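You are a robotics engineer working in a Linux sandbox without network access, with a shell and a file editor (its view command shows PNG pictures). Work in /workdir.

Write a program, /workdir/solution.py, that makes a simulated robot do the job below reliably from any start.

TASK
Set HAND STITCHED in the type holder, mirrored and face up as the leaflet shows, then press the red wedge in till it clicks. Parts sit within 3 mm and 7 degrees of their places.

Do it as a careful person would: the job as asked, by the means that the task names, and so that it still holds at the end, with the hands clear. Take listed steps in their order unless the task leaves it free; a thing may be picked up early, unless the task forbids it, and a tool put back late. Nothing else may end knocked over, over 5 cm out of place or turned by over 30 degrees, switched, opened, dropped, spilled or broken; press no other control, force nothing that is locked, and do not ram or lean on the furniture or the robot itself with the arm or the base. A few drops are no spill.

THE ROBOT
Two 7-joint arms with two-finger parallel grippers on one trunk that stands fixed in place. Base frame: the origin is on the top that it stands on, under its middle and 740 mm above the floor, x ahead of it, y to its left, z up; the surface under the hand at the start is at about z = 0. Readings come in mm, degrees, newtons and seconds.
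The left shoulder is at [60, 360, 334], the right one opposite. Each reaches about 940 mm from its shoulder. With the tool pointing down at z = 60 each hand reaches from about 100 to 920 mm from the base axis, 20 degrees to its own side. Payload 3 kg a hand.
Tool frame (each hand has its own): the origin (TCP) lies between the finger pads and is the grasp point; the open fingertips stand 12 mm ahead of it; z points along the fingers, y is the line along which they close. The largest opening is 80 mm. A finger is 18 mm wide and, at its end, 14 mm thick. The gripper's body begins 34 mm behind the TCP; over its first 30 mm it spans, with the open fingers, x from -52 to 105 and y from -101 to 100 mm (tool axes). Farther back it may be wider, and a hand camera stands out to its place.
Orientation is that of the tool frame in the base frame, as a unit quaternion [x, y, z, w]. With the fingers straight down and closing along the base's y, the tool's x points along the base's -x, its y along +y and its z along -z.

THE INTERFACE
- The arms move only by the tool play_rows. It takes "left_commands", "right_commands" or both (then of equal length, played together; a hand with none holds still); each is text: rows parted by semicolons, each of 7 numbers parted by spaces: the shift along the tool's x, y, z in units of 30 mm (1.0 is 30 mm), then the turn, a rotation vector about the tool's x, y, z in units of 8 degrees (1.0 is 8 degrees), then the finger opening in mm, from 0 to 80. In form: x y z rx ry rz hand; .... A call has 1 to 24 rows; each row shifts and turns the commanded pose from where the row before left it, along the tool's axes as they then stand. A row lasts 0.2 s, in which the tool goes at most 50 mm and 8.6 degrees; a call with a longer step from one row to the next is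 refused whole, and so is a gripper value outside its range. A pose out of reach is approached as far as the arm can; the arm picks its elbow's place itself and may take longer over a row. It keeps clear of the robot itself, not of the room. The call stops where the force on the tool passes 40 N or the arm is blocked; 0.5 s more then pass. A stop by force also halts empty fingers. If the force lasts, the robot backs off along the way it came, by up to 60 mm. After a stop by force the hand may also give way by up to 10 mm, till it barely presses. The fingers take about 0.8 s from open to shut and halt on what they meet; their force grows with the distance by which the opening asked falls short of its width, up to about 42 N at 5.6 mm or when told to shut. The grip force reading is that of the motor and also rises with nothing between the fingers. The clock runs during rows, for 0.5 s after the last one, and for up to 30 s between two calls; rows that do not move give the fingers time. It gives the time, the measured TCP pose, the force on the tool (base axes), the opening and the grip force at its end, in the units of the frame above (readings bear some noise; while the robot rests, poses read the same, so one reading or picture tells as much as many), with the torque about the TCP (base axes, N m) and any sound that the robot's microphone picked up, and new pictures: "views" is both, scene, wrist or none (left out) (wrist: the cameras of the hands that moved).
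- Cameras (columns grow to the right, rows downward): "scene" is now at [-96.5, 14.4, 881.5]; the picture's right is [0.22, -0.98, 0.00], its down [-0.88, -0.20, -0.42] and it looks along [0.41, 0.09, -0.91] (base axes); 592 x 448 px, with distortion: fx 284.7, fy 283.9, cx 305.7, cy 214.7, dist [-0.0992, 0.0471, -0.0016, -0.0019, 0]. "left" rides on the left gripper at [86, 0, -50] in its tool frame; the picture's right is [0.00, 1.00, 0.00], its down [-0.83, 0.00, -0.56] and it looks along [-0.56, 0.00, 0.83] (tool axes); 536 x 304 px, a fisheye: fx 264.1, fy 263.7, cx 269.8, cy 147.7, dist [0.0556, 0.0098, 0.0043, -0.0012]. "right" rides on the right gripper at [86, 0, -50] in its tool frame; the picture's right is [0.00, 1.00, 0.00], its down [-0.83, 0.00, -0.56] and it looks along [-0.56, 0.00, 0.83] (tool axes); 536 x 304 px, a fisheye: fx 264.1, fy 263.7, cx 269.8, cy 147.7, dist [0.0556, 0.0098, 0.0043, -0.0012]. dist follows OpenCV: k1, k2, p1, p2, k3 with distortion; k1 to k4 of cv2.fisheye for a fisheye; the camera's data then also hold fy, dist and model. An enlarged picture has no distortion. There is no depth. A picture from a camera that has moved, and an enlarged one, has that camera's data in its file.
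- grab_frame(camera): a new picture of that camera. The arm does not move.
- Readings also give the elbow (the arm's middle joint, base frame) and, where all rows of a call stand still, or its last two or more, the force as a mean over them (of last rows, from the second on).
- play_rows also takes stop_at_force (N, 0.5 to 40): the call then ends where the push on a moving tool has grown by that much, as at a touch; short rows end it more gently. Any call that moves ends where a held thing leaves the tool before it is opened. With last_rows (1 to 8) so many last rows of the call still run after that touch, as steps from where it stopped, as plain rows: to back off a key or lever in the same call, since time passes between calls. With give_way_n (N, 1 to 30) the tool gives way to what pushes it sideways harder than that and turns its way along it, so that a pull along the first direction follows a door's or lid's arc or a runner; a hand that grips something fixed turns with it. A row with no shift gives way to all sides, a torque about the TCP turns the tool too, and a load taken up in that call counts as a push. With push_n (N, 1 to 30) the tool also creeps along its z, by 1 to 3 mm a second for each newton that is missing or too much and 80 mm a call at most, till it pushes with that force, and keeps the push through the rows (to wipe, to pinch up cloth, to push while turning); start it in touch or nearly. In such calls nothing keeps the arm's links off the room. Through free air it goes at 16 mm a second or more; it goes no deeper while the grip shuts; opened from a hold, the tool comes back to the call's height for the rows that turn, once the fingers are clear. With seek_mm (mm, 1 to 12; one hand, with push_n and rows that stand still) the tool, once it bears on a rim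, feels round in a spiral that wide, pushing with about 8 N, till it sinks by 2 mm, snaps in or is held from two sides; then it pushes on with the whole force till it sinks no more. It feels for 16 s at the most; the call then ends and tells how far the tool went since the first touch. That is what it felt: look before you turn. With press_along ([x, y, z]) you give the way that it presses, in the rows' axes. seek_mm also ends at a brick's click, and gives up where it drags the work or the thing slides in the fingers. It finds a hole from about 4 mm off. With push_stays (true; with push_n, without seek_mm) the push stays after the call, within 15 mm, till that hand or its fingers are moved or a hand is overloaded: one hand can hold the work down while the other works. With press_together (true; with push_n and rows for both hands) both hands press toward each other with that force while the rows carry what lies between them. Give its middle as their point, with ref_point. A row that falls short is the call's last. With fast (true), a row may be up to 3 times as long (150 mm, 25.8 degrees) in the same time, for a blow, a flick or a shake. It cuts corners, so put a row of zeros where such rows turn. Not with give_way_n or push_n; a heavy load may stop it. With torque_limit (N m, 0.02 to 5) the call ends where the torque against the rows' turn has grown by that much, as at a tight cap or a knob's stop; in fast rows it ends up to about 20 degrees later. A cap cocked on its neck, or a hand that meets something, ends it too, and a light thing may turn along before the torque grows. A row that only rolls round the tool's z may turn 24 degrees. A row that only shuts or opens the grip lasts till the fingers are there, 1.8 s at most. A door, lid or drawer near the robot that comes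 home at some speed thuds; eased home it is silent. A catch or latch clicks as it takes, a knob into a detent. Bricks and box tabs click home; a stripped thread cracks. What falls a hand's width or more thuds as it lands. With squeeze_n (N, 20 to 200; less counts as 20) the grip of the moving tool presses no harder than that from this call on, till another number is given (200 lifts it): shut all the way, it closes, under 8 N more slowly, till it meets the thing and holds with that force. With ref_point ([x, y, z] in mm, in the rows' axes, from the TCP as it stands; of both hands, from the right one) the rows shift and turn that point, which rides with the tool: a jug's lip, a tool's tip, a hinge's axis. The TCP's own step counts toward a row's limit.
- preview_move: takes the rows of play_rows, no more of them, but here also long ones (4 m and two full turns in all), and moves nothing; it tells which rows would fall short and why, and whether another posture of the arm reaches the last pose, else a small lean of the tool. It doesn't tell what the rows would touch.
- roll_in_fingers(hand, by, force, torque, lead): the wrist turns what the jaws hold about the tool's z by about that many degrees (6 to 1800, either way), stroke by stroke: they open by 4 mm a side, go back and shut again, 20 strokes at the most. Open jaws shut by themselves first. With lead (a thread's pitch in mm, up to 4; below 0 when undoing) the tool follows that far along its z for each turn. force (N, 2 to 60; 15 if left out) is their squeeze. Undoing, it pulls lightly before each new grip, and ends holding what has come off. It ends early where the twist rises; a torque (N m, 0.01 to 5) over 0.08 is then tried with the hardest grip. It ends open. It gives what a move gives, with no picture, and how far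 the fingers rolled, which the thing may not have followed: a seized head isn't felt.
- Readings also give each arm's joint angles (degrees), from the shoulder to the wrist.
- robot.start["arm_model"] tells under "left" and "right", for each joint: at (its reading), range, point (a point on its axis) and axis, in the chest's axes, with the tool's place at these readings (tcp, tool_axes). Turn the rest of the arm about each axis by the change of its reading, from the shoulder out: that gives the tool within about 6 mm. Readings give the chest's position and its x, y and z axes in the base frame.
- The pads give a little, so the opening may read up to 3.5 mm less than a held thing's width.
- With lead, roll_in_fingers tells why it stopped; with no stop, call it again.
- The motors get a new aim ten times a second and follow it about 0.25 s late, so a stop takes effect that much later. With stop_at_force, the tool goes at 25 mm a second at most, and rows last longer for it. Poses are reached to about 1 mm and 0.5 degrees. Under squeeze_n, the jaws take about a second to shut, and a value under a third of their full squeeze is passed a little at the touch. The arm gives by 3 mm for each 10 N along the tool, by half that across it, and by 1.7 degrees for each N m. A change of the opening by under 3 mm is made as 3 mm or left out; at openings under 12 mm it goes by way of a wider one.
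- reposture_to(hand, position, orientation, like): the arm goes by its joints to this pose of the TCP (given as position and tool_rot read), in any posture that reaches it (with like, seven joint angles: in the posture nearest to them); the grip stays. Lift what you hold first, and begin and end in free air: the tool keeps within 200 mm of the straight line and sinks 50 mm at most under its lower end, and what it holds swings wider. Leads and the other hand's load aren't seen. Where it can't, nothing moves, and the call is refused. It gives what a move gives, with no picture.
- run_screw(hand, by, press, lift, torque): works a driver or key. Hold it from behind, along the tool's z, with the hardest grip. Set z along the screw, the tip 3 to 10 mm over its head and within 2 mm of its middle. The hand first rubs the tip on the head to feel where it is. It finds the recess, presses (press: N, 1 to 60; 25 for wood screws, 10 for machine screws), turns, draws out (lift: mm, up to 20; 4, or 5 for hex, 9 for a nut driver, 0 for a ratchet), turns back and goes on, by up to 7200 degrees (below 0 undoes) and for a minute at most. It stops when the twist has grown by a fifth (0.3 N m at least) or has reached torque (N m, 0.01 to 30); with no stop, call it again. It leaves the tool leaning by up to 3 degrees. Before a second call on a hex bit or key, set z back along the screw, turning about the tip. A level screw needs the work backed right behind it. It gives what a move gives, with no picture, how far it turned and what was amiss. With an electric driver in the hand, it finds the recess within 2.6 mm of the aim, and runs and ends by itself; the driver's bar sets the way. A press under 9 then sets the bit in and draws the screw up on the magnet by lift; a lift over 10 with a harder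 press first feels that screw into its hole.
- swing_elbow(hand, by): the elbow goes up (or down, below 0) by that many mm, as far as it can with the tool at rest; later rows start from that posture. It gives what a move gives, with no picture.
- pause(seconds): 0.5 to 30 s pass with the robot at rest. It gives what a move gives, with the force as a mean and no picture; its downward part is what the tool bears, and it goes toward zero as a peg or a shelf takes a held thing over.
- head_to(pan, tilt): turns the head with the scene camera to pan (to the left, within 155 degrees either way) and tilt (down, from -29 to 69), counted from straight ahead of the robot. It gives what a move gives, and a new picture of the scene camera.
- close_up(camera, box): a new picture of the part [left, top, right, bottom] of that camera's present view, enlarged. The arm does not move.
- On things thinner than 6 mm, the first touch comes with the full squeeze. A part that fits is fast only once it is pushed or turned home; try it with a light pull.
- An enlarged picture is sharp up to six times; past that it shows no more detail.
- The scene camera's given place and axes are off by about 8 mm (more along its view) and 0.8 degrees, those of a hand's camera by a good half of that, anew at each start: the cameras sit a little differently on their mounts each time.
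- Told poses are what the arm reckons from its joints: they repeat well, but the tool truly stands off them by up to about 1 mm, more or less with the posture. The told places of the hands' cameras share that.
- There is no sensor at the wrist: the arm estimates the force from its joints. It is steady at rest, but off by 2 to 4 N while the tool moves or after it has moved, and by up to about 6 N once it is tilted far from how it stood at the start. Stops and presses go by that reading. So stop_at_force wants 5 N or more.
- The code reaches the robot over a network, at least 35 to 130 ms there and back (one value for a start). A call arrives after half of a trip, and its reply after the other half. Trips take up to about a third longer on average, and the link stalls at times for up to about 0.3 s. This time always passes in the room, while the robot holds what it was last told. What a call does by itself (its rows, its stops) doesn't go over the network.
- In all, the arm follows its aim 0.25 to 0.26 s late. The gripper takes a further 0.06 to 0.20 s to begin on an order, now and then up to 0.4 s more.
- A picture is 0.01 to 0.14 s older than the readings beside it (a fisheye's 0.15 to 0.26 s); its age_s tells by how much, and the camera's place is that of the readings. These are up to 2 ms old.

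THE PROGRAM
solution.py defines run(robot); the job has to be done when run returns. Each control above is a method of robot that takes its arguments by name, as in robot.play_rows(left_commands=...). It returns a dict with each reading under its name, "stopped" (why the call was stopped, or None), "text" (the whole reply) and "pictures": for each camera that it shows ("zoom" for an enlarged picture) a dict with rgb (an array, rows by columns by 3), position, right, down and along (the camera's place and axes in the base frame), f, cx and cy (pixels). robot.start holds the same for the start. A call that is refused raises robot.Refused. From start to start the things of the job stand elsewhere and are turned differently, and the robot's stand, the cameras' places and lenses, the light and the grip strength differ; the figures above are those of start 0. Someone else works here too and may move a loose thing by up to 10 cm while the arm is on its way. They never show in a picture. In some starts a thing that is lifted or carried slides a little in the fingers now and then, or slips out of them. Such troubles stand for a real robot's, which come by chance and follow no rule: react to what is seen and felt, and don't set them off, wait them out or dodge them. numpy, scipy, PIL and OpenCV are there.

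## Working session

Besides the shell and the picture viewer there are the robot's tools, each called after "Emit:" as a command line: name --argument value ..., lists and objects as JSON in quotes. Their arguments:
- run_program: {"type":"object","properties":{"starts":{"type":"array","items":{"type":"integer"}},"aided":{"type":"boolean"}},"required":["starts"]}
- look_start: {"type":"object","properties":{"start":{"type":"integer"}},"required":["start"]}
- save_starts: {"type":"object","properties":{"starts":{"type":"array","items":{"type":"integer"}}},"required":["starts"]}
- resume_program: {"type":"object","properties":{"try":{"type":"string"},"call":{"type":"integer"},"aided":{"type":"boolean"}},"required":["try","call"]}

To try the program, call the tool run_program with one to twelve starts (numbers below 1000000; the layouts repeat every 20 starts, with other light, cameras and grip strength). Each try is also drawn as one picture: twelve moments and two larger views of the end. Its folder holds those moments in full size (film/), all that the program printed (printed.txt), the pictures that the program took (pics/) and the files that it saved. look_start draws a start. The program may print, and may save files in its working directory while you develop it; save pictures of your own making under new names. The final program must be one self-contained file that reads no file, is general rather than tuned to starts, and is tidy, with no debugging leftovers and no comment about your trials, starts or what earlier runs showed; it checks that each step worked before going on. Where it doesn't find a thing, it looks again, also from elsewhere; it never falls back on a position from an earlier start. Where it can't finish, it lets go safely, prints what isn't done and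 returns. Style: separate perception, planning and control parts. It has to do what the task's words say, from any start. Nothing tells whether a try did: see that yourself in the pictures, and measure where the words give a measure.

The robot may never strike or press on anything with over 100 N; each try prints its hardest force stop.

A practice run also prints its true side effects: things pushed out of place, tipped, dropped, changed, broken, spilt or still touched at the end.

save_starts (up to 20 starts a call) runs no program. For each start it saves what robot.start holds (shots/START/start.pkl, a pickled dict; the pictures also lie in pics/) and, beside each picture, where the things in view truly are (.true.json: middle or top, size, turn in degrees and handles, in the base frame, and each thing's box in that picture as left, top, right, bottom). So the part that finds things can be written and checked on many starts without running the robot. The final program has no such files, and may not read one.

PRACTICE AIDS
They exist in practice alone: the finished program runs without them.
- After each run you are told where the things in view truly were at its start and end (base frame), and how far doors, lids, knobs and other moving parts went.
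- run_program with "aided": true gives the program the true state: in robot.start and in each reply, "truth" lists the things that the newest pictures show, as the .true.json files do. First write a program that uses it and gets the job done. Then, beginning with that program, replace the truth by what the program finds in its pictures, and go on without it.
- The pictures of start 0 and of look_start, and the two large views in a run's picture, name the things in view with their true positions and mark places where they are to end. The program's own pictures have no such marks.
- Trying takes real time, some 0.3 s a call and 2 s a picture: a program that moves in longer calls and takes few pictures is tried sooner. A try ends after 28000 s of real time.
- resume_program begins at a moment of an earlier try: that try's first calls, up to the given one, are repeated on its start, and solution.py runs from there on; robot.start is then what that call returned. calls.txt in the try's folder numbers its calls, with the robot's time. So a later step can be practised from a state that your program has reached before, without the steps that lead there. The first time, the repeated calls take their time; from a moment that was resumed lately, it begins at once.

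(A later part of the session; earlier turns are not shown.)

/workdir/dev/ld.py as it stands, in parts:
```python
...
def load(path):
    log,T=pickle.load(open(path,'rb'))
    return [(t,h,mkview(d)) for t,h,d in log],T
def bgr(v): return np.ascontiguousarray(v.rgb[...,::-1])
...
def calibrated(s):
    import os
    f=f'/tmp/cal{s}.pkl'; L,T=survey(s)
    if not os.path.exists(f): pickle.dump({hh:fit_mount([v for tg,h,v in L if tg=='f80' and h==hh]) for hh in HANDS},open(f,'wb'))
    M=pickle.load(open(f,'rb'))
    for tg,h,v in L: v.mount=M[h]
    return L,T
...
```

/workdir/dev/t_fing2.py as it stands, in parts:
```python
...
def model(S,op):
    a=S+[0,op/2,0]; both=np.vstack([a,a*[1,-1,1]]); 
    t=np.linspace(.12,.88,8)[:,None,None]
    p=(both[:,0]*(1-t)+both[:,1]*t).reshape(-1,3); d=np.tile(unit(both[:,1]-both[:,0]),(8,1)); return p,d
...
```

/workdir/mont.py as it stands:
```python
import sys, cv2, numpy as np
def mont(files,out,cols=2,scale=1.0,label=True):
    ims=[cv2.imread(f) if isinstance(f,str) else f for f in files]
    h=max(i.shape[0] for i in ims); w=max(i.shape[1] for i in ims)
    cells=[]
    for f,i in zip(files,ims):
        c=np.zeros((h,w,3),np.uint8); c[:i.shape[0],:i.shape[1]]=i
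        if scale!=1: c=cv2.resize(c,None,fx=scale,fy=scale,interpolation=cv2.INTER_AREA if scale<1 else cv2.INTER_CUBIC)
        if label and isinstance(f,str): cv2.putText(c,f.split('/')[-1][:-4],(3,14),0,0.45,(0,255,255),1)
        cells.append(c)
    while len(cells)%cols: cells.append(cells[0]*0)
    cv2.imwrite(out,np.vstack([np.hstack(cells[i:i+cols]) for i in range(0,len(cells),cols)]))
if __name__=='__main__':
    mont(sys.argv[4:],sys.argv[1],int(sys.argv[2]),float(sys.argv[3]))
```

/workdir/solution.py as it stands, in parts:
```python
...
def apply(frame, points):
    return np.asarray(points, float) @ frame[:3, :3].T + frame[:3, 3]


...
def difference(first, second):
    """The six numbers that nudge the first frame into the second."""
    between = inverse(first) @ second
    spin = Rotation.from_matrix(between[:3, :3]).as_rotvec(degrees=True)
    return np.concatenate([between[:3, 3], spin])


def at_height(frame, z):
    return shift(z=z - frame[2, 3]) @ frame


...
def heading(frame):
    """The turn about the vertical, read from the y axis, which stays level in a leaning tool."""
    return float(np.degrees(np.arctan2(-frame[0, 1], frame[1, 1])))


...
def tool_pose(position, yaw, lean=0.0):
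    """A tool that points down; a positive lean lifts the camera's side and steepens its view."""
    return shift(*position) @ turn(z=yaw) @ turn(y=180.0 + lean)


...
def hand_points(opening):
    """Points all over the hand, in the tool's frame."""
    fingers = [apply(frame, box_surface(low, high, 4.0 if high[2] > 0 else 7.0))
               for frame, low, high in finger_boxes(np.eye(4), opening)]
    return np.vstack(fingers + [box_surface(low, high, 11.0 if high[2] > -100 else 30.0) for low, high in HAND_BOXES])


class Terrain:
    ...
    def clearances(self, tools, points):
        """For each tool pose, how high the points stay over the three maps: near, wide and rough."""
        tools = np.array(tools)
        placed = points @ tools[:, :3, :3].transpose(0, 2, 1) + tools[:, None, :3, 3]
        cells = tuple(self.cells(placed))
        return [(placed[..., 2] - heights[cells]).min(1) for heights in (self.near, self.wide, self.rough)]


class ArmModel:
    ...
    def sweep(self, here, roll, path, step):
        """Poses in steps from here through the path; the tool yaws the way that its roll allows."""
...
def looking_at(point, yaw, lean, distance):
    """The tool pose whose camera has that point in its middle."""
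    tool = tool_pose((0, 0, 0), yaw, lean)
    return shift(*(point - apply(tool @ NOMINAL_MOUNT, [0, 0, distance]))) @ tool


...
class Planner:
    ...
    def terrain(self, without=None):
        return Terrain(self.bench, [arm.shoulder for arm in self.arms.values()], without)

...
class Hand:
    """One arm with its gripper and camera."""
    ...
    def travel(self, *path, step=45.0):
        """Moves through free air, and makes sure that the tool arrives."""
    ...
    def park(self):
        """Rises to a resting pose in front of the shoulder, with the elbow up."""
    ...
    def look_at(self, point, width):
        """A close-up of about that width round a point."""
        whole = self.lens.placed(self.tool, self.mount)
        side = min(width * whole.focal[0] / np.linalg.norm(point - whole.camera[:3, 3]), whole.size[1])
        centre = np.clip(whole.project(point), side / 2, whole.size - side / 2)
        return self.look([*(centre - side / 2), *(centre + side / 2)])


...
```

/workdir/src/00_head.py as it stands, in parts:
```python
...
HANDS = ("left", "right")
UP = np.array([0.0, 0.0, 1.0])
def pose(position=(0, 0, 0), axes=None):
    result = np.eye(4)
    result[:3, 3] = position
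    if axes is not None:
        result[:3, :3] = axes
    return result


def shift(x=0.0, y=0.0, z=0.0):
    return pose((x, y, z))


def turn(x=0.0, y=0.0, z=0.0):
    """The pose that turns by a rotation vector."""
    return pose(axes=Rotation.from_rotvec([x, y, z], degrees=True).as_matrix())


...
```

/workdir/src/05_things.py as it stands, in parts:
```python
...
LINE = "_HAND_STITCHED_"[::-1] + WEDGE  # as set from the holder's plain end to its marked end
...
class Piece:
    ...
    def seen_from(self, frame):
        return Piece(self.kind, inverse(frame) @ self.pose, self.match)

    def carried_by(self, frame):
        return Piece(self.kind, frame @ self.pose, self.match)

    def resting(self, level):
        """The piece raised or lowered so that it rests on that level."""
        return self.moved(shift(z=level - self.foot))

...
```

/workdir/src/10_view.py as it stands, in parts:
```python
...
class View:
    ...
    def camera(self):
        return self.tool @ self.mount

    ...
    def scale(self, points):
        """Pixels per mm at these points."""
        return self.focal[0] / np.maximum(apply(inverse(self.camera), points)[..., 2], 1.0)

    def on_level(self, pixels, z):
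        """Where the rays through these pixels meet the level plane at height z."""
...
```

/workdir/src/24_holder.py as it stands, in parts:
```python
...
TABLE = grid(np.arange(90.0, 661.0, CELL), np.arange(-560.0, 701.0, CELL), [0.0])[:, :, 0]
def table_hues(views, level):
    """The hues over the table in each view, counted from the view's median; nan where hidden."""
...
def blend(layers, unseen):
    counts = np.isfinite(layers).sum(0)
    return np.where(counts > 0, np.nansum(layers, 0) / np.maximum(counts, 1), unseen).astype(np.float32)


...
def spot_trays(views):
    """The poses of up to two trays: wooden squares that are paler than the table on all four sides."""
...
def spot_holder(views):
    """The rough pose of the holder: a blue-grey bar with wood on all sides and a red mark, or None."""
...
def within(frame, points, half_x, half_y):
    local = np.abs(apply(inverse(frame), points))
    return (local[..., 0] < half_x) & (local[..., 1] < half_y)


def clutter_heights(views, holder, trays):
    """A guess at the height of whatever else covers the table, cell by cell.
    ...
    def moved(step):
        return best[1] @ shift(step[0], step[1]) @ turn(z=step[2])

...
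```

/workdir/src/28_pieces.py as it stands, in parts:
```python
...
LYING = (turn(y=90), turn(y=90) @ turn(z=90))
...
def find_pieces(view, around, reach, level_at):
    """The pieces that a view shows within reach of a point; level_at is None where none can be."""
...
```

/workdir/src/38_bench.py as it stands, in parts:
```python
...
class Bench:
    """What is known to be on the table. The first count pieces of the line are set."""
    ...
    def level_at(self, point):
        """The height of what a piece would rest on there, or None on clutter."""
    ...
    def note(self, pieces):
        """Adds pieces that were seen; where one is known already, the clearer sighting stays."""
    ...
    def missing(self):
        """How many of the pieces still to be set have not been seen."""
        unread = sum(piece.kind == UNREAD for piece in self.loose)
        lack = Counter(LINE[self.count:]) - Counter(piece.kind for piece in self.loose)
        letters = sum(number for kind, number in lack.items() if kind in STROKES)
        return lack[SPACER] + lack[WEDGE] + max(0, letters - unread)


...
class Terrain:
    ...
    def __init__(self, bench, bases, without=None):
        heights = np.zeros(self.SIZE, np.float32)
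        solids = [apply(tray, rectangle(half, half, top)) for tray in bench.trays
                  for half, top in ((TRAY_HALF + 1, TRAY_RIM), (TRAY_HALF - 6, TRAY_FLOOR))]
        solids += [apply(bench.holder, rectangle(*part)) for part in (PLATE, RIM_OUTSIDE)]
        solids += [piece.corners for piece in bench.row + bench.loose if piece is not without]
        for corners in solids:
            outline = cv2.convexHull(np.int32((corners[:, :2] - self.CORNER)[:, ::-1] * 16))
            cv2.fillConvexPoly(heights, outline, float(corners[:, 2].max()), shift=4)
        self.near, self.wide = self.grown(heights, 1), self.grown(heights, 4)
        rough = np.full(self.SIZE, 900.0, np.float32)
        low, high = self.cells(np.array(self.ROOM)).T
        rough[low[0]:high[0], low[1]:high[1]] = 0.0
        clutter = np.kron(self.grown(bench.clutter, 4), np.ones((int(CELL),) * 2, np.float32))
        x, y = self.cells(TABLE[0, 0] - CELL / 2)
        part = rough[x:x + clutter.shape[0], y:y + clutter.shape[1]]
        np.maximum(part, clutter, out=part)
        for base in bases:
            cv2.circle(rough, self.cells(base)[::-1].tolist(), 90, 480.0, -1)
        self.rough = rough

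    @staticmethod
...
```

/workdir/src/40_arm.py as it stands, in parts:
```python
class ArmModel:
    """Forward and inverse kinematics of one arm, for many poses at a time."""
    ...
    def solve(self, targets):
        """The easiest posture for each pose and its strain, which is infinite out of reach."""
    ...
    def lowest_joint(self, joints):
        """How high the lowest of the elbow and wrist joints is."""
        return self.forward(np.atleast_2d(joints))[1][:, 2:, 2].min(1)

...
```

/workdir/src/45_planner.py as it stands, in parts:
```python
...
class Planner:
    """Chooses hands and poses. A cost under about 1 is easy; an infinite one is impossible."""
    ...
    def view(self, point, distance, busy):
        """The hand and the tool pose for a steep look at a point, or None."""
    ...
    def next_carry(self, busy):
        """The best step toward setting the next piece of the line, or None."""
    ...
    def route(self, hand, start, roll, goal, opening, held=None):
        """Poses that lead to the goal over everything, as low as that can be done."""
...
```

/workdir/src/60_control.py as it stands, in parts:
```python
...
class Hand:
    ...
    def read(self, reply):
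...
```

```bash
        """Takes the piece up, and returns the hand; returns None if the plan has to be made anew."""
        hand, piece = self.use(carry.hand), carry.piece
        self.last_seen, hand.opening = piece.place, carry.opening
        self.go(hand, at_height(upright(carry.pick), piece.foot + GRIP_HEIGHT + HOVER))
        others = [other.box for other in self.bench.loose + self.bench.row if other is not piece]
        found = find_again(hand.look_at(piece.place, 70.0), piece, others)
        if found is None:
            raise Trouble(f"{name_of(piece.kind)} is not where it was")
        pick, moved = found.pose @ inverse(piece.pose) @ carry.pick, difference(piece.pose, found.pose)
        piece.pose = found.pose
        if np.abs(moved[:3]).max() > 4.0 or np.abs(moved[3:]).max() > 10.0:
            return None
        if pick[2, 2] > -0.99:
            hand.travel(shift(z=HOVER) @ pick)
        if self.lower(hand, pick, 25.0, 9.0) > 2.0:
            self.planner.failures.append((hand.name, pick))
            raise Trouble(f"the fingers met something beside {name_of(piece.kind)}")
        hand.grip(0)
        if abs(hand.gap + 0.9 - width_in(pick, piece)) > 1.3:
            self.planner.failures.append((hand.name, pick))
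            self.let_go(hand)
            raise Trouble(f"{name_of(piece.kind)} is not square in the fingers")
        hand.held, self.origin = Piece(piece.kind, inverse(pick) @ piece.pose), piece
        hand.held.pose[[0, 2], 3] = piece.seen_from(hand.tool).place[[0, 2]]
        self.bench.loose.remove(piece)
        hand.travel(shift(z=32.0) @ hand.aim, step=16.0)
        return hand

    def check_grip(self, hand, view):
        found = fit_held(view, hand.held, 2.0)
        if found.match < 0.3:
            found = fit_held(view, hand.held, 5.0)
        if found.match < 0.3:
            raise Trouble(f"{name_of(found.kind)} has shifted in the fingers")
        hand.held = found

    def put_down(self, hand, goal):
        """Stands the held piece at a pose on the table, feeling for the table."""
        tool = goal.pose @ inverse(hand.held.pose)
        self.go(hand, shift(z=32.0) @ tool)
        self.lower(hand, shift(z=-0.5) @ tool, 20.0, 6.0)
        self.last_seen = goal.place
        self.let_go(hand)

    def insert(self, hand, carry):
        """Sets the held piece into the slot and slides it up to its neighbour."""
        bench, index = self.bench, self.bench.count
        place = line_piece(index)
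        wanted = inverse(carry.put) @ bench.holder @ place.pose
        twin = min(hand.held.twins(), key=lambda twin: np.linalg.norm(difference(wanted, twin)[3:]))
        hand.held = Piece(place.kind, twin)

        def tool_for(x, lift):
            return bench.holder @ shift(x - place.place[0], 0, lift) @ place.pose @ inverse(hand.held.pose)

        for _ in range(3):
            self.go(hand, upright(tool_for(place.place[0] + ENTRY_GAP, 36.0)) @ shift(-8.0))
            self.last_seen = hand.tool[:3, 3]
            view = hand.look(SLOT_BOX)
            self.check_grip(hand, view)
            boxes = [hand.held.carried_by(view.tool).box, *(piece.box for piece in bench.row)]
            holder, match = fit_holder([view], bench.holder, 3.0, boxes)
            neighbour = find_set(view, holder, index - 1, index) if index else place
            if match < 0.3 or neighbour is None:
                raise Trouble("the holder is not where it was")
            slack = neighbour.place[0] - line_piece(index - 1).place[0] if index else 0.0
            bench.holder = holder
            if place.kind == WEDGE:
                entry, lift = place.place[0], 3.0
            else:
                entry, lift = place.place[0] + slack + ENTRY_GAP, 1.2
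            if self.lower(hand, tool_for(entry, lift), 26.0, 12.0) < 2.5:
                break
            hand.travel(shift(z=30.0) @ hand.aim, step=16.0)
        else:
            raise Trouble(f"{name_of(place.kind)} does not go into the slot")
        if place.kind != WEDGE:
            hand.move(tool_for(place.place[0] + min(slack, 0.0) - 0.8, lift), step=1.0, stop_at_force=9.0)
        self.let_go(hand)
        view = hand.look_at(apply(bench.holder, place.place), 90.0)
        found = find_set(view, bench.holder, index, index + 1)
        if found is None or found.match < 0.3:
            raise Trouble(f"{name_of(place.kind)} is not in its place")
        bench.count += 1

    def advance(self):
        """Makes one carry toward setting the next piece."""
        carry = self.planner.next_carry(self.busy)
        if carry is None:
            raise Trouble(f"there is no way to take {name_of(LINE[self.bench.count])}")
        hand = self.take(carry)
        if hand and carry.sets:
            self.insert(hand, carry)
        elif hand:
            goal = carry.piece.seen_from(carry.pick).carried_by(carry.put)
            goal = hand.held.carried_by(carry.put).resting(self.bench.level_at(goal.place))
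            self.put_down(hand, goal)
            self.search(goal.place, 30.0)

    def press_wedge(self):
        """Presses on the wedge's knob with shut fingers, harder and harder, until it clicks."""
        hand, knob = self.hands[self.busy], line_piece(len(LINE) - 1).carried_by(self.bench.holder)
        seated = tool_pose((*knob.place[:2], knob.corners[:, 2].max() + 12.0), heading(hand.aim))
        hand.grip(0)
        self.lower(hand, shift(z=1.0) @ seated, 15.0, 6.0)
        for depth in np.arange(1.0, 11.0):
            if hand.heard or hand.force[2] > 30.0:
                break
            hand.move(shift(z=-depth) @ seated, settle=2)
        self.locked = bool(hand.heard)
        hand.travel(shift(z=HOVER) @ seated, step=20.0)

    def recover(self):
        """Puts back what a hand still holds, and lifts that hand clear."""
        if self.busy:
            hand = self.hands[self.busy]
            with suppress(Trouble):
                hand.travel(at_height(hand.aim, max(hand.aim[2, 3], 75.0)), step=20.0)
                if hand.held:
                    self.put_down(hand, self.origin)

    def work(self):
        """Returns what is not done, or None."""
        self.prepare()
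        problem = None
        for _ in range(12):
            try:
                self.survey()
                while self.bench.count < len(LINE):
                    self.advance()
                self.press_wedge()
                self.read_line()
                return None
            except Trouble as trouble:
                problem = str(trouble)
                self.recover()
        return problem


def name_of(kind):
    return {SPACER: "a spacer", WEDGE: "the wedge", UNREAD: "a type"}.get(kind, f"the type {kind}")


def run(robot):
    setter = Typesetter(robot)
    problem = setter.work()
    setter.hands[setter.busy].park()
    print(f"Not done: {problem}." if problem else "The line is set and the wedge has clicked in.")
E
cat > dev/trace.py <<'E'


# ---------------- dev tracing (not part of the solution) ----------------
import pickle, time as _time, traceback as _tb
np.set_printoptions(precision=1, suppress=True, linewidth=220)
_OUT = open('out.txt', 'w'); _LOG = []; _T = [0.0]; _CALL=[0]; _TRUTH=[None]; _NPIC=[0]
def P(*a): print(f'{_T[0]:6.1f} #{_CALL[0]}', *a, file=_OUT, flush=True)
def _s(x):
    if isinstance(x, Piece): return f"<{x.kind} {x.place} h{heading(x.pose):.1f} z{x.pose[2,:3]*10} m{x.match:.2f}>"
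    if isinstance(x, np.ndarray) and x.shape == (4, 4): return f"[{x[:3,3]} h{heading(x):.1f} l{np.degrees(np.arcsin(np.clip(x[2,0],-1,1))):.1f}]"
    if isinstance(x, View): return f"v{getattr(x,'n','?')}"
    if isinstance(x, Carry): return f"Carry({x.cost:.2f} {x.hand} {_s(x.piece)} {_s(x.pick)} -> {_s(x.put)} {x.sets})"
    if isinstance(x, (list, tuple)): return '(' + ', '.join(map(_s, x)) + ')'
    if isinstance(x, (float, np.floating)): return f"{x:.2f}"
    if isinstance(x, Hand): return x.name
    return str(x)
def _freeze(x):
    if isinstance(x, View): return ('V', x.n, x.tool, x.mount)
    if isinstance(x, Piece): return ('P', x.kind, x.pose.copy(), x.match)
    if isinstance(x, list): return [_freeze(y) for y in x]
    if isinstance(x, tuple): return ('T', [_freeze(y) for y in x])
    if callable(x): return None
    return x
_VIEWS=[]; _DEPTH=[0]
def _wrap(name, show=lambda a: ''):
    f = globals()[name]
    def g(*a):
        _DEPTH[0]+=1; t=_time.process_time()
        try: r = f(*a)
        finally: _DEPTH[0]-=1
        if not _DEPTH[0]:
            _LOG.append((name, [_freeze(x) for x in a], _freeze(r)))
            P('  ', name, _s(a[0]), show(a), '=>', _s(r), f'({_time.process_time()-t:.1f}s)')
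        return r
    globals()[name] = g
for _n, _sh in (('fit_mount', lambda a: ''), ('spot_holder', lambda a: ''), ('spot_trays', lambda a: ''), ('fit_holder', lambda a: _s(a[1])), ('find_pieces', lambda a: ''),
                ('find_again', lambda a: _s(a[1])), ('fit_held', lambda a: _s(a[1])), ('find_set', lambda a: f'{a[2]} nominal {line_piece(a[2]).place[0]:.1f}')):
    _wrap(_n, _sh)
_look = Hand.look
def _l(self, box=None):
    v = _look(self, box); v.n = len(_VIEWS); _VIEWS.append({k: x for k, x in v.__dict__.items()}); _VIEWS[-1]['hand']=self.name; _VIEWS[-1]['truth']=_TRUTH[0]; return v
Hand.look = _l
_move = Hand.move
def _m(self, *path, **k):
    r='exc'
    try: r = _move(self, *path, **k); return r
    finally:
        e = difference(path[-1], self.tool) if path else np.zeros(6)
        P('    move', self.name, _s(path[-1]) if path else '', len(path), k.get('stop_at_force', ''), 'err', e, 'F', self.force, 'gap', self.gap, 'q', np.round(self.joints).astype(int), r or '', self.heard)
Hand.move = _m
_next = Planner.next_carry
def _n(self, *a):
    t=_time.process_time(); r = _next(self, *a); P('PLAN', self.bench.count, _s(r), f'({_time.process_time()-t:.1f}s)'); return r
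Planner.next_carry = _n
def _ti(self, *a): Exception.__init__(self, *a); P('TROUBLE', *a)
Trouble.__init__ = _ti
class _Robot:
    def __init__(s, r): s._r = r; s.start = r.start; s.Refused = r.Refused
    def __getattr__(s, n):
        def f(**k):
            r = getattr(s._r, n)(**k); _T[0] = r.get('t', _T[0]); _CALL[0]+=1; _TRUTH[0]=r.get('truth')
            if n not in('play_rows','close_up','grab_frame'): P('   ', n, r['stopped'])
            return r
        return f
_run = run
def run(robot):
    try: _run(_Robot(robot))
    except BaseException: P(_tb.format_exc()); raise
    finally:
        P('END')
        for v in _VIEWS: v['rgb']=cv2.imencode('.png',v['rgb'])[1]
        pickle.dump((_LOG, _VIEWS), open('log.pkl', 'wb'))
E
cat > build.sh <<'E'
#!/bin/sh
cd /workdir; if [ "$1" = final ]; then cat src/*.py > solution.py; else cat src/*.py dev/trace.py $@ > solution.py; fi; python -m py_compile solution.py && wc -l solution.py
E
chmod +x build.sh; ./build.sh; python -m pyflakes solution.py 2>&1 | head; df -h /workdir | tail -1
```

```text
1722 solution.py
python3.13: No module named pyflakes
/dev/vda        252G  2.4G   79G   3% /
```

```bash
cd /workdir && cat > dev/mk_bench.py <<'E'
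exec(open('dev/ld.py').read())
B={}
for s in range(20,40):
    L,T=calibrated(s); W=[v for tg,h,v in L if tg in('wide','mid')]
    F=spot_holder(W); trays=spot_trays(W); b=Bench(F,trays,clutter_heights(W,F,trays))
    for tg,h,v in L:
        if tg=='tray':
            c=v.on_level(v.size/2,14); t=min(trays,key=lambda t:np.linalg.norm(t[:3,3]-c)); b.note(find_pieces(v,t[:3,3],95,b.level_at))
    print(s,''.join(sorted(p.kind+('' if p.upright else "'") for p in b.loose)),b.missing(),min(p.match for p in b.loose),flush=True)
    B[s]=(F,trays,b.clutter,[(p.kind,p.pose) for p in b.loose])
pickle.dump(B,open('/tmp/benches.pkl','wb'))
E
python dev/mk_bench.py; wc -l src/*
```

```text
   93 src/00_head.py
  166 src/05_things.py
   80 src/10_view.py
  103 src/20_edges.py
   29 src/22_fingers.py
  154 src/24_holder.py
  173 src/28_pieces.py
   61 src/30_checks.py
  116 src/38_bench.py
   98 src/40_arm.py
  196 src/45_planner.py
   95 src/60_control.py
  286 src/70_job.py
 1650 totalTraceback (most recent call last):
  File "/workdir/dev/mk_bench.py", line 9, in <module>
    print(s,''.join(sorted(p.kind+('' if p.upright else "'") for p in b.loose)),b.missing(),min(p.match for p in b.loose),flush=True)
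                                                                                            ~~~^^^^^^^^^^^^^^^^^^^^^^^^^^
ValueError: min() iterable argument is empty
```

```bash
cd /workdir && python - <<'E'
exec(open('dev/ld.py').read())
L,T=calibrated(20)
print([(tg,h,v.size,v.camera[:3,3]) for tg,h,v in L]); print(len(T))
ims=[bgr(v) for tg,h,v in L if tg=='tray']
for tg,h,v in L:
    if tg=='tray': print(v.on_level(v.size/2,14), v.scale(v.on_level(v.size/2,14)))
E
```

```text
[('wide', 'left', array([536, 304]), array([254.92, 290.58, 396.75])), ('f80', 'left', array([536, 536]), array([254.89, 290.57, 396.73])), ('f80', 'left', array([536, 536]), array([254.89, 290.57, 396.73])), ('f24', 'left', array([536, 536]), array([254.8 , 290.76, 396.83])), ('mid', 'left', array([536, 304]), array([250.59, 135.05, 386.99])), ('holder', 'left', array([536, 536]), array([250.57, 135.05, 386.97])), ('wide', 'right', array([536, 304]), array([ 256.48, -188.5 ,  388.33])), ('f80', 'right', array([536, 536]), array([ 256.46, -188.5 ,  388.32])), ('f80', 'right', array([536, 536]), array([ 256.45, -188.5 ,  388.32])), ('f24', 'right', array([536, 536]), array([ 256.55, -188.7 ,  388.32])), ('mid', 'right', array([536, 304]), array([257.73, -29.41, 378.14])), ('holder', 'right', array([536, 536]), array([257.72, -29.4 , 378.13]))]
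16
```

```bash
cd /workdir && cat > dev/mk_bench.py <<'E'
exec(open('dev/ld.py').read())
B={}
for s in range(20,40):
    L,T=calibrated(s); W=[v for tg,h,v in L if tg in('wide','mid')]
    F=spot_holder(W); trays=spot_trays(W); b=Bench(F,trays,clutter_heights(W,F,trays))
    for t in T:
        n=t['name']; k=n[7].upper() if n.startswith('letter') else '_' if n.startswith('spacer') else None
        if k: b.note([Piece(k,shift(*t['centre'])@turn(z=t['yaw'])).resting(5)])
    tr=sorted(trays,key=lambda t:t[1,3])
    red=blend(table_hues(W[2:],14),np.nan); red=np.nan_to_num(red[...,0]+red[...,1])*within(tr[0],TABLE,85,85); w=TABLE.reshape(-1,3)[cv2.GaussianBlur(red,(0,0),2).argmax()]
    rng=np.random.default_rng(s)
    b.note([Piece('#',shift(*w)@turn(z=rng.uniform(0,360))@(LYING[0] if s%20 in(1,5,8,9,15,18,19) else np.eye(4))).resting(5),Piece('L',tr[0]).resting(5),Piece('P',tr[1]).resting(5)])
    print(s,''.join(sorted(p.kind+('' if p.upright else "'") for p in b.loose)),b.missing(),flush=True)
    B[s]=(F,trays,b.clutter,[(p.kind,p.pose) for p in b.loose])
pickle.dump(B,open('/tmp/benches.pkl','wb'))
E
python dev/mk_bench.py
cat > dev/t_plan.py <<'E'
exec(open('dev/ld.py').read())
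B=pickle.load(open('/tmp/benches.pkl','rb'))
for s in map(int,sys.argv[1:] or range(20,40)):
    st=pickle.load(open(f'shots/{s%20}/start.pkl','rb')); pl=Planner({h:ArmModel(st,h) for h in HANDS})
    F,trays,cl,ps=B[s]; b=pl.bench=Bench(F,trays,cl,[Piece(*p) for p in ps]); busy='right'; out=''; t0=time.time()
    out+=' '.join(str(v and v[0][0]) for v in [pl.view(F[:3,3],300,busy)]+[pl.view(t[:3,3],260,busy) for t in trays])+' | '
    for it in range(24):
        if b.count==16: break
        c=pl.next_carry(busy)
        if c is None: out+=f' {LINE[b.count]}:NONE'; b.count+=1; continue
        busy=c.hand; held=c.piece.seen_from(c.pick); b.loose.remove(c.piece)
        (j,),_=pl.arms[busy].solve([c.pick])
        r=pl.route(busy,shift(z=32)@c.pick,j[6],shift(z=36)@c.put,15,held)
        hi=max(x[2,3] for x in r)
        out+=f" {c.piece.kind}{'' if c.sets else '~' if c.pick[2,2]>-.99 else '>'}{busy[0]}{c.cost:.1f}"+(f'^{hi:.0f}' if hi>80 else '')+('v' if len(r)>5 else '')
        if c.sets: b.count+=1
        else:
            p=held.carried_by(c.put); ax=np.abs(p.pose[2,:3]).argmax(); v=p.pose[:3,ax]*np.sign(p.pose[2,ax])
            p=p.moved(pose(axes=Rotation.align_vectors([UP],[v])[0].as_matrix())); b.loose.append(p.resting(b.level_at(p.place)))
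    print(s,out,f'{time.time()-t0:.0f}s',flush=True)
E
python dev/t_plan.py
```

```text
20 #ACDDEHHILNPSTT___ 0
21 #'ACDDEHHILNPSTT___ 0
22 #ACDDEHHILNPSTT___ 0
23 #ACDDEHHILNPSTT___ 0
24 #ACDDEHHILNPSTT___ 0
25 #'ACDDEHHILNPSTT___ 0
26 #ACDDEHHILNPSTT___ 0
27 #ACDDEHHILNPSTT___ 0
28 #'ACDDEHHILNPSTT___ 0
29 #'ACDDEHHILNPSTT___ 0
30 #ACDDEHHILNPSTT___ 0
31 #ACDDEHHILNPSTT___ 0
32 #ACDDEHHILNPSTT___ 0
33 #ACDDEHHILNPSTT___ 0
34 #ACDDEHHILNPSTT___ 0
35 #'ACDDEHHILNPSTT___ 0
36 #ACDDEHHILNPSTT___ 0
37 #ACDDEHHILNPSTT___ 0
38 #'ACDDEHHILNPSTT___ 0
39 #'ACDDEHHILNPSTT___ 0
20 r r r |  _l7.0 Dr7.1 El7.0 Hl6.9 Cl6.9 Tl6.9 Il6.7 T>r21.9 Tr8.6 Sl6.8 _r7.6 D:NONE Nr6.7 Ar6.7 Hr7.7 _r9.8 #l6.6 17s
21 r r r |  _l6.7 Dr6.8 El6.9 Hl7.0 Cl7.1 Tl8.3 Ir6.9 T>r22.0 Tr8.5 Sr7.8 _r7.7 D:NONE N>r21.6 Nr8.4 Ar6.9 H:NONE _:NONE #:NONE 16s
22 r r r |  _r6.7 Dr6.6 El7.1 Hr6.7 Cl7.2 Tl7.4 Il7.5 T>r18.2 Tr6.7 Sl7.8 _r6.8 D:NONE Nr6.7 Ar6.8 Hl8.7^90 _l8.9 #l9.1 17s
23 r r r |  _r7.9 Dr6.7 E>l22.0 Er8.7 Hl8.1^90 Cl7.9 Tr6.7 I>l18.9 Il7.6 Tl7.5 Sl7.4 _l7.2 Dr7.5 Nr6.6 Ar6.6 Hr8.4 _r9.8 #l6.8 18s
24 r r r |  _r6.9 Dr6.8 El7.0 Hl7.1 Cl7.3 Tl7.5 Ir7.1 T>r18.5 Tr6.7 Sr8.6 _l8.9 D:NONE Nr6.6 Ar7.0 H:NONE _r9.7 #>l17.8 #r7.4 16s
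25 r r r |  _r6.9 Dr6.6 Er7.9 H>l21.7 Hr8.4 Cr7.8 Tr6.7 Ir7.2 Tr8.0 Sl8.8 _l8.2 Dr7.7 Nr6.6 Ar6.6 Hl10.3 _:NONE #:NONE 16s
26 r r r |  _r7.5 Dr6.6 El7.5 Hl7.3 Cl8.3 Tl7.2 Il7.2 T>r18.5 Tr6.9 Sl7.1 _l7.1 D:NONE Nr7.2 Ar7.4 Hr8.9 _r11.1 #l6.8 15s
27 r r r |  _r6.7 Dr6.7 El7.1 Hl7.2^90 Cl7.3 Tr6.7 Ir7.8 Tl7.9 Sl8.3 _r6.9 Dr7.6 Nr6.6 Ar6.8 Hr7.1 _>l21.8 _r9.5 #>l20.3 #r9.6 20s
28 r r r |  _l6.8 Dr7.7 El7.0 Hl6.8 Cl6.9 Tl6.9 Il6.7 T>r22.1 Tr8.8 Sl6.9 _r6.9 D:NONE Nr6.8 Ar6.7 Hr6.9 _r6.8 #:NONE 16s
29 r r r |  _r6.6 Dr6.6 El6.8 Hl6.8 Cl6.9 Tl6.9 Il6.9 T>r18.0 Tr6.6 Sl7.0 _l7.0 D:NONE Nr6.7 Ar6.8 Hr6.9 _r6.9 #:NONE 17s
30 r r r |  _r6.7 Dr6.6 El6.8 Hl6.8 Cl6.8 Tl6.9 Il6.9 T>r18.2 Tr6.8 Sl7.1 _r6.9 D:NONE Nr6.8 Ar6.9 Hr7.2 _l8.6 #l7.6 15s
31 r r r |  _r6.7 Dr6.8 El7.0 Hr7.1 Cl7.2 Tl7.4 Il7.5 T:NONE Sl8.1 _r7.6 D:NONE Nr6.6 Ar6.9 H>l20.3 Hr7.9 _>l20.3 _r7.9 #>l18.4 #r8.0 18s
32 r r r |  _r7.0 Dr6.9 El7.0 Hl7.1 Cl6.9 Tl6.9 I>l18.2 Il6.8 T>r18.1 Tr6.8 Sl6.7 _l6.8 D:NONE Nr6.7 Ar6.7 Hr6.9 _r6.8 #l6.6 16s
33 r r r |  _r7.1 Dr7.0 El8.4 Hl7.1 Cl7.4 Tl7.4 Il7.2 T>r18.3 Tr6.7 Sl8.4 _r6.9 D:NONE Nr6.6 Ar6.7 Hr7.0 _l7.4 #l7.3 14s
34 r r r |  _r6.7 Dr6.6 El8.3 Hr6.9 Cl7.6 Tr6.7 Il7.2 Tl7.1 Sl7.0 _r6.8 Dr6.8 Nr6.7 Ar6.7 Hl6.7 _l6.6 #l6.6 15s
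35 r r r |  _r7.1 Dr6.7 Er8.5 Hl8.3 Cr7.8 Tr6.8 Ir7.2 Tr8.0 Sl7.9 _l7.6 Dr7.9 Nr6.6 Ar6.7 Hl10.7 _:NONE #:NONE 14s
36 r r r |  _l15.6 Dr6.8 Er7.7 H>l21.8 Hr8.4 Cr7.3 T>l21.8 Tr8.3 Ir7.0 T:NONE Sr7.7 _r8.8 D:NONE N>r18.7 Nr6.7 Ar6.7 Hl10.2 _:NONE #l7.4 16s
37 r r r |  _r6.7 Dr6.6 E>l20.9 Er9.3 Hr7.6 Cr7.9 Tr9.4 Ir7.7 T>r21.7 Tr8.4 Sl7.8 _r6.7 D:NONE Nr6.6 Ar6.6 Hl6.9 _l7.8 #l6.7 16s
38 r l r |  _r7.6 Dr6.6 E:NONE Hr6.7 Cl6.6 Tl6.6 Il6.6 Tr7.0 Sl6.6 _l7.1 Dr7.5 Nr7.9 Ar8.2 H:NONE _l7.9 #:NONE 14s
39 r l r |  _r6.8 Dr6.8 El6.9 Hr7.0 Cl6.7 Tr7.3 Il6.7 T>l18.0 Tl6.7 Sl6.7 _l7.1 Dr8.4 Nr8.6 Al8.9 H>l18.2 Hl6.7 _l8.8 #:NONE 17s
```

```bash
cd /workdir && python - <<'E'
p='src/40_arm.py'; s=open(p).read()
s=s.replace("[1][:, 2:, 2].min(1)","[1][:, 2:6, 2].min(1)")
open(p,'w').write(s)
p='src/38_bench.py'; s=open(p).read()
s=s.replace("        self.rough = rough\n","        self.rough = np.where(rough > 0, rough, -100.0)\n")
open(p,'w').write(s)
E
python dev/t_plan.py
```

```text
20 r r r |  _l0.7 Dr0.8 El0.7 Hl0.6 Cl0.6 Tl0.6 Il0.5 T>r2.2 Tr0.6 Sl0.5 _r1.4 D>r8.9 Dr0.5 Nr0.4 Ar0.4 Hr1.5 _>r2.0 _r0.4 #l0.4 4s
21 r r r |  _l0.4 Dr0.5 El0.6 Hl0.7 Cl0.8 Tl2.0 Ir0.7 T>r2.3 Tr0.5 Sr1.5 _r1.4 D:NONE N>r1.9 Nr0.3 Ar0.6 H>l8.1 Hr0.3 _:NONE #~l0.9 #r1.4 5s
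22 r r r |  _r0.4 Dr0.4 El0.8 Hr0.5 Cl1.0 Tl1.1 Il1.2 T>r2.3 Tr0.5 Sl1.5 _r0.5 D>r5.7 Dr0.5 Nr0.4 Ar0.5 Hl2.4^90 _l2.6 #l2.8 3s
23 r r r |  _r1.6 Dr0.4 E>l2.3 Er0.7 Hl1.8^90 Cl1.7 Tr0.4 I>l2.3 Ir0.8 Tl1.2 Sl1.1 _l0.9 Dr1.3 Nr0.3 Ar0.3 Hr2.1 _>r2.1 _r0.4 #l0.5 5s
24 r r r |  _r0.6 Dr0.6 El0.8 Hl0.8 Cl1.1 Tl1.2 Ir0.9 T>r2.1 Tr0.3 Sr2.3 _l2.6 D>r9.2 Dr0.3 Nr0.3 Ar0.7 H>l7.0 Hr0.3 _r3.4 #>l2.9 #r1.1 6s
25 r r r |  _r0.7 Dr0.3 Er1.6 H>l2.1 Hr0.3 Cr1.6 Tr0.4 Ir0.9 Tr1.7 Sl2.5 _l1.9 Dr1.4 Nr0.3 Ar0.4 Hl4.1 _:NONE #~l1.3 #l0.6 5s
26 r r r |  _r1.2 Dr0.3 El1.2 Hl1.0 Cl2.0 Tl0.9 Il0.9 T>r2.3 Tr0.5^90 Sl0.9 _l0.8 D:NONE Nr0.9 Ar1.1 Hr2.6 _>r2.7 _l1.1^90 #l0.5 4s
27 r r r |  _r0.4 Dr0.4 El0.8 Hl1.0^90 Cl1.0 Tr0.5 Ir1.6 Tl1.7 Sl2.0 _r0.7 Dr1.4 Nr0.3 Ar0.5 Hr0.9 _>l2.1 _r0.4 #>l2.1 #r0.5 4s
28 r r r |  _l0.5 Dr1.4 El0.7 Hl0.5 Cl0.6 Tl0.6 Il0.4 T>r2.4 Tr0.7 Sl0.6 _r0.6 D>r6.4 Dr0.5 Nr0.5 Ar0.5 Hr0.6 _r0.5 #~l1.1^90 #r0.4 4s
29 r r r |  _r0.4 Dr0.3 El0.5 Hl0.6 Cl0.6 Tl0.6 Il0.6 T>r2.0 Tr0.4 Sl0.7 _l0.8 D>r5.7 Dr0.5 Nr0.4 Ar0.5 Hr0.6 _r0.7 #~l0.9 #l0.9 4s
30 r r r |  _r0.4 Dr0.4 El0.5 Hl0.5 Cl0.6 Tl0.6 Il0.7 T>r2.2 Tr0.5 Sl0.8 _r0.7 D:NONE Nr0.5 Ar0.6 Hr0.9 _l2.3 #l1.4 3s
31 r r r |  _r0.4 Dr0.5 El0.7 Hr0.9 Cl0.9 Tl1.1 Il1.2 T>r5.5 Tr0.4 Sl1.8 _r1.3 D:NONE Nr0.3 Ar0.6 H>l3.3^90 Hr0.6 _>l2.4 _r0.7 #>l2.2 #r0.6 5s
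32 r r r |  _r0.8 Dr0.6 El0.8 Hl0.8 Cl0.6 Tl0.6 I>l2.3 Il0.5 T>r2.1 Tr0.5 Sl0.5 _l0.5 D>r7.0 Dr0.5 Nr0.4 Ar0.4 Hr0.6 _r0.5 #l0.3 4s
33 r r r |  _r0.8 Dr0.7 El2.1 Hl0.8 Cl1.1 Tl1.2 Il0.9 T>r2.2 Tr0.5 Sl2.2 _r0.6 D:NONE Nr0.3 Ar0.5 Hr0.7 _l1.1 #l1.0 3s
34 r r r |  _r0.4 Dr0.3 El2.1 Hr0.6 Cl1.4 Tr0.4 Il0.9 Tl0.8 Sl0.7 _r0.6 Dr0.5 Nr0.4 Ar0.4 Hl0.4 _l0.3 #l0.3 2s
35 r r r |  _r0.9 Dr0.5 Er2.2 Hl2.0 Cr1.5 Tr0.5 Ir0.9 Tr1.7 Sl1.6 _l1.3 Dr1.7 Nr0.3 Ar0.4 Hl4.4 _:NONE #~r1.3 #r0.5 3s
36 r r r |  _>l2.2 _r0.3 Dr0.5 Er1.5 H>l3.5 Hr1.9 Cr1.0 T>l2.1 Tr0.3 Ir0.7 T>r5.8 Tr0.3 Sr1.4 _>l5.2 _r0.3 D:NONE N>r2.0 Nr0.3 Ar0.4 Hl3.9 _:NONE #l1.2 11s
37 r r r |  _r0.4 Dr0.3 E>l2.2 Er0.5 Hr1.3 Cr1.6 T>r2.0 Tr0.3 Ir1.5 Tl1.7 Sl1.5 _r0.4 D>r9.8 Dr0.3 Nr0.3 Ar0.3 Hl0.6 _l1.5 #l0.4 5s
38 r l r |  _r1.4 Dr0.3 E:NONE Hr0.4 Cl0.3 Tl0.3 Il0.3 Tr0.7 Sl0.3 _l0.8 Dr1.2 Nr1.6 Ar2.0 H:NONE _l1.6 #>l3.4 #~l1.6 #l0.3 3s
39 r l r |  _r0.5 Dr0.6 El0.6 Hr0.8 Cl0.4 Tr1.0 Il0.4 T>l2.0 Tl0.4 Sl0.4 _l0.8 Dr2.1 Nr2.3 Al2.6 H>l2.3 Hl0.4 _l2.5 #~l1.5 #l0.4 3s
```

```bash
cd /workdir && cat > dev/t_why.py <<'E'
exec(open('dev/ld.py').read())
B=pickle.load(open('/tmp/benches.pkl','rb'))
for s in range(20,40):
    F,trays,cl,ps=B[s]; D=min([p for p in ps if p[0]=='D'],key=lambda p:p[1][0,3])[1]
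    i=int((D[0,3]-90)/3); col=np.where((cl[i]>60)&(TABLE[i,:,1]>D[1,3]))[0]
    print(s,'D',D[:2,3],round(heading(D)),'base',np.linalg.norm(D[:2,3]-[60,360]).round(),'basket',TABLE[i,col[0],1]-D[1,3] if len(col) else None,'holder',F[:2,3],round(heading(F)),'ends',apply(F,[-101,0,0])[:2],apply(F,[99,0,0])[:2])
def why(s,tools,without=None):
    st=pickle.load(open(f'shots/{s%20}/start.pkl','rb')); pl=Planner({h:ArmModel(st,h) for h in HANDS})
    F,trays,cl,ps=B[s]; pl.bench=Bench(F,trays,cl,[Piece(*p) for p in ps if without is None or p[1] is not without])
    T=pl.terrain(); print(s,tools[0][:3,3],[round(heading(t)) for t in tools],*T.clearances(tools,hand_points(25)),*[pl.arms[h].solve(tools)[1] for h in HANDS])
for s in (21,25,35,36):
    F=B[s][0]; why(s,[F@tool_pose((89,0,40),y) for y in (0,180)])
for k,p in B[38][3]:
    if k in 'EH': why(38,[tool_pose((*p[:2,3],28),heading(p)+y) for y in (0,90,180,270)],p)
E
python dev/t_why.py
cat > dev/e10.py <<'E'
def run(robot):
    H={h:Hand(robot,h) for h in HANDS}
    for h in HANDS: H[h].park()
    a=H['right']; a.travel(tool_pose((330,200,200),0))
    out=open('out.txt','w'); seen=set()
    def ok(g):
        ps=a.model.sweep(a.aim,a.joints[6],[at_height(shift(60,0)@g,200),shift(60,0)@g,g],400)
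        ps=ps[:-2][3::4]+[at_height(shift(60,0)@g,200),shift(60,0)@g,g]; part=[a.aim]+ps
        t=';'.join(' '.join(f'{x:.4f}' for x in (*difference(p,q)/[30,30,30,8,8,8],25)) for p,q in zip(part,part[1:]))
        r=robot.preview_move(right_commands=t)['text']
        if len(seen)<6 and r[:60] not in seen: seen.add(r[:60]); print(r,file=out)
        return 'every row is in reach' in r
    for yaw in (90,-90,0,180,60,120):
        for y in (300,330,360,390,420):
            lo,hi=130,290
            if not ok(tool_pose((hi,y,28),yaw)): print(yaw,y,'none',file=out); continue
            while hi-lo>3:
                m=(lo+hi)/2
                if ok(tool_pose((m,y,28),yaw)): hi=m
                else: lo=m
            print(yaw,y,hi,file=out,flush=True)
    a.travel(looking_at(np.array([110,360,60.]),-90,-20,330)); cv2.imwrite('base.png',a.look_at(np.array([90,360,90.]),300).rgb[...,::-1])
E
cat src/[0-6]*.py dev/e10.py > solution.py
```

```text
20 D [230. 363.] -84 base 170.0 basket 88.0 holder [321.  -8.] 0 ends [220.  -8.] [420.  -8.]
21 D [233. 434.] -89 base 188.0 basket 116.0 holder [309.  94.] 162 ends [405.06  62.79] [214.85 124.59]
22 D [243. 345.] -97 base 184.0 basket 109.0 holder [279.  79.] -174 ends [379.45  89.56] [180.54  68.65]
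23 D [255. 378.] -88 base 196.0 basket 61.0 holder [315.  94.] 6 ends [214.55  83.44] [413.46 104.35]
24 D [246. 403.] -85 base 191.0 basket 87.0 holder [300. 115.] 147 ends [384.71  59.99] [216.97 168.92]
25 D [260. 409.] -89 base 206.0 basket 93.0 holder [261. 124.] -60 ends [210.5  211.47] [310.5   38.26]
26 D [241. 362.] -83 base 181.0 basket 77.0 holder [255.  28.] -132 ends [322.58 103.06] [188.76 -45.57]
27 D [265. 368.] -93 base 205.0 basket 68.0 holder [312. 130.] 168 ends [410.79 109.  ] [215.16 150.58]
28 D [240. 346.] -88 base 181.0 basket 96.0 holder [297. -23.] 15 ends [199.44 -49.14] [392.63   2.62]
29 D [237. 332.] -85 base 179.0 basket 119.0 holder [336.  64.] -153 ends [425.99 109.85] [247.79  19.05]
30 D [244. 360.] -89 base 184.0 basket 76.0 holder [309.  40.] -177 ends [409.86  45.29] [210.14  34.82]
31 D [254. 370.] -93 base 194.0 basket 69.0 holder [294.  97.] 153 ends [383.99  51.15] [205.79 141.95]
32 D [247. 350.] -86 base 187.0 basket 95.0 holder [321. -11.] -15 ends [223.44  15.14] [416.63 -36.62]
33 D [238. 361.] -87 base 178.0 basket 81.0 holder [312.  76.] 54 ends [252.63  -5.71] [370.19 156.09]
34 D [272. 367.] -97 base 212.0 basket 81.0 holder [300.  43.] -42 ends [224.94 110.58] [373.57 -23.24]
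35 D [257. 411.] -88 base 203.0 basket 79.0 holder [333. 145.] 30 ends [245.53  94.5 ] [418.74 194.5 ]
36 D [261. 470.] -95 base 229.0 basket 68.0 holder [249. 175.] -39 ends [170.51 238.56] [325.94 112.7 ]
37 D [228. 359.] -85 base 168.0 basket 86.0 holder [291. 106.] -33 ends [206.29 161.01] [374.03  52.08]
38 D [250. 239.] -100 base 225.0 basket 122.0 holder [345. -80.] -132 ends [412.58  -4.94] [ 278.76 -153.57]
39 D [236. 256.] -81 base 204.0 basket 108.0 holder [261. -62.] -165 ends [358.56 -35.86] [165.37 -87.62]
21 [224.36 121.5   40.  ] [162, -18] [3. 3.] [3. 3.] [128. 128.] [4.87 4.98] [0.19 0.44]
25 [305.5   46.92  40.  ] [-60, 120] [3. 3.] [3. 3.] [128. 128.] [0.61 0.8 ] [0.85 0.21]
35 [410.08 189.5   40.  ] [30, -150] [3. 3.] [3. 3.] [80.25 45.25] [0.78 0.72] [0.16 0.23]
36 [318.17 118.99  40.  ] [-39, 141] [3. 3.] [3. 3.] [128. 128.] [1.3  1.36] [0.5  0.14]
38 [ 248. -341.   28.] [11, 101, -169, -79] [-10.5  11.  -10.5  11. ] [-10.5  11.  -10.5  11. ] [-389. -419.  116. -419.] [0.44 0.49 0.21 0.21] [inf inf inf inf]
38 [ 249. -375.   28.] [-95, -5, 85, 175] [  6.  -10.5   6.  -10.5] [  6.  -10.5   6.  -10.5] [-419. -389. -419.   11.] [0.3  0.46 1.01 0.34] [inf inf inf inf]
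38 [347. 218.  28.] [-96, -6, 84, 174] [11. 11. 11. 11.] [11.  6. 11.  6.] [116. 116. 116. 116.] [2.15 2.17 2.09 2.16] [0.62 0.28 0.12 0.16]
```

Emit:
run_program --starts '[0]'

```text
start 0: the program crashed; ended at 27 s after 145 calls; force stops 0; side effects: none; picture: runs/015_start0/film.png
truly, at the start (base frame, mm): type holder middle [320.0, -8.0, 13.0], turned -1.0 degrees; spacer block middle [295.0, -255.0, 15.0], turned -87.0 degrees; letter d type middle [230.0, 363.0, 17.0], turned -84.0 degrees; letter e type middle [345.0, -255.0, 17.0], turned -90.0 degrees; letter h type middle [245.0, -255.0, 17.0], turned 92.0 degrees; letter c type middle [326.0, -219.0, 17.0], turned -61.0 degrees; letter t type middle [295.0, -155.0, 17.0], turned -95.0 degrees; letter i type middle [345.0, -155.0, 17.0], turned -96.0 degrees; letter t type middle [233.0, 313.0, 17.0], turned -86.0 degrees; letter s type middle [245.0, -155.0, 17.0], turned -88.0 degrees; spacer block middle [279.0, 367.0, 15.0], turned -80.0 degrees; letter d type middle [337.0, 271.0, 17.0], turned -82.0 degrees; letter n type middle [237.0, 263.0, 17.0], turned 97.0 degrees; letter a type middle [287.0, 267.0, 17.0], turned -80.0 degrees; letter h type middle [329.0, 370.0, 17.0], turned -80.0 degrees; spacer block middle [333.0, 321.0, 15.0], turned 3.0 degrees
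truly, at the end (base frame, mm): type holder middle [320.0, -8.0, 13.0], turned -1.0 degrees; letter d type middle [230.0, 363.0, 17.0], turned -84.0 degrees; letter i type middle [345.0, -155.0, 17.0], turned -96.0 degrees; letter t type middle [233.0, 313.0, 17.0], turned -86.0 degrees; spacer block middle [279.0, 367.0, 15.0], turned -80.0 degrees; letter d type middle [337.0, 271.0, 17.0], turned -82.0 degrees; letter n type middle [237.0, 263.0, 17.0], turned 97.0 degrees; letter a type middle [287.0, 267.0, 17.0], turned -80.0 degrees; letter h type middle [329.0, 370.0, 17.0], turned -80.0 degrees; spacer block middle [333.0, 321.0, 15.0], turned 3.0 degrees; letter p type middle [283.0, 317.0, 17.0], turned -90.0 degrees; first type case middle [283.0, 317.0, 5.0], turned -86.0 degrees; blue t-shirt middle [303.0, 586.0, 34.0], its own corners (two of the hem, then the upper outer ends) [[191.0, 620.0, 9.0], [298.0, 528.0, 6.0], [312.0, 543.0, 18.0], [264.0, 661.0, 5.0]], the middle of its top edge [366.0, 557.0, 9.0], 19% lying open; shallow basket middle [295.0, 578.0, 35.0], turned -90.0 degrees
Traceback (most recent call last):
  File "solution.py", line 1386, in run
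    a.travel(looking_at(np.array([110,360,60.]),-90,-20,330)); cv2.imwrite('base.png',a.look_at(np.array([90,360,90.]),300).rgb[...,::-1])
    ~~~~~~~~^^^^^^^^^^^^^^^^^^^^^^^^^^^^^^^^^^^^^^^^^^^^^^^^^
  File "solution.py", line 1329, in travel
    raise Trouble(f"the {self.name} arm falls short")
<run_path>.Trouble: the right arm falls short
```

```bash
cd /workdir && cat runs/015_start0/out.txt
```

```text
every row is in reach
right hand would fall short: row 6 (row 6: the arm would meet the robot's body; short by 44.0 mm and 0.0 degrees; no clear posture reaches the last pose from here)
90 300 252.5
90 330 260.0
90 360 262.5
right hand would fall short: row 5 (row 5: the arm is stretched; short by 22.0 mm and 0.0 degrees; another posture of the arm reaches the last pose)
90 390 none
right hand would fall short: row 3, 4, 5, 6 (row 3: the arm is stretched; short by 30.0 mm and 13.0 degrees; no clear posture reaches the last pose from here; it does with the tool turned by [30.0, 0.0, 0.0] degrees about the base axes)
90 420 none
right hand would fall short: row 11 (row 11: the arm would meet the robot's body; short by 45.0 mm and 0.0 degrees; no clear posture reaches the last pose from here)
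-90 300 252.5
-90 330 260.0
-90 360 260.0
right hand would fall short: row 10 (row 10: the arm is stretched; short by 11.0 mm and 0.0 degrees; another posture of the arm reaches the last pose)
-90 390 none
-90 420 none
0 300 260.0
0 330 267.5
0 360 270.0
0 390 none
0 420 none
180 300 205.0
180 330 212.5
180 360 212.5
180 390 none
180 420 none
60 300 252.5
60 330 252.5
60 360 245.0
60 390 none
60 420 none
120 300 200.0
120 330 235.0
120 360 250.0
120 390 none
120 420 none
```

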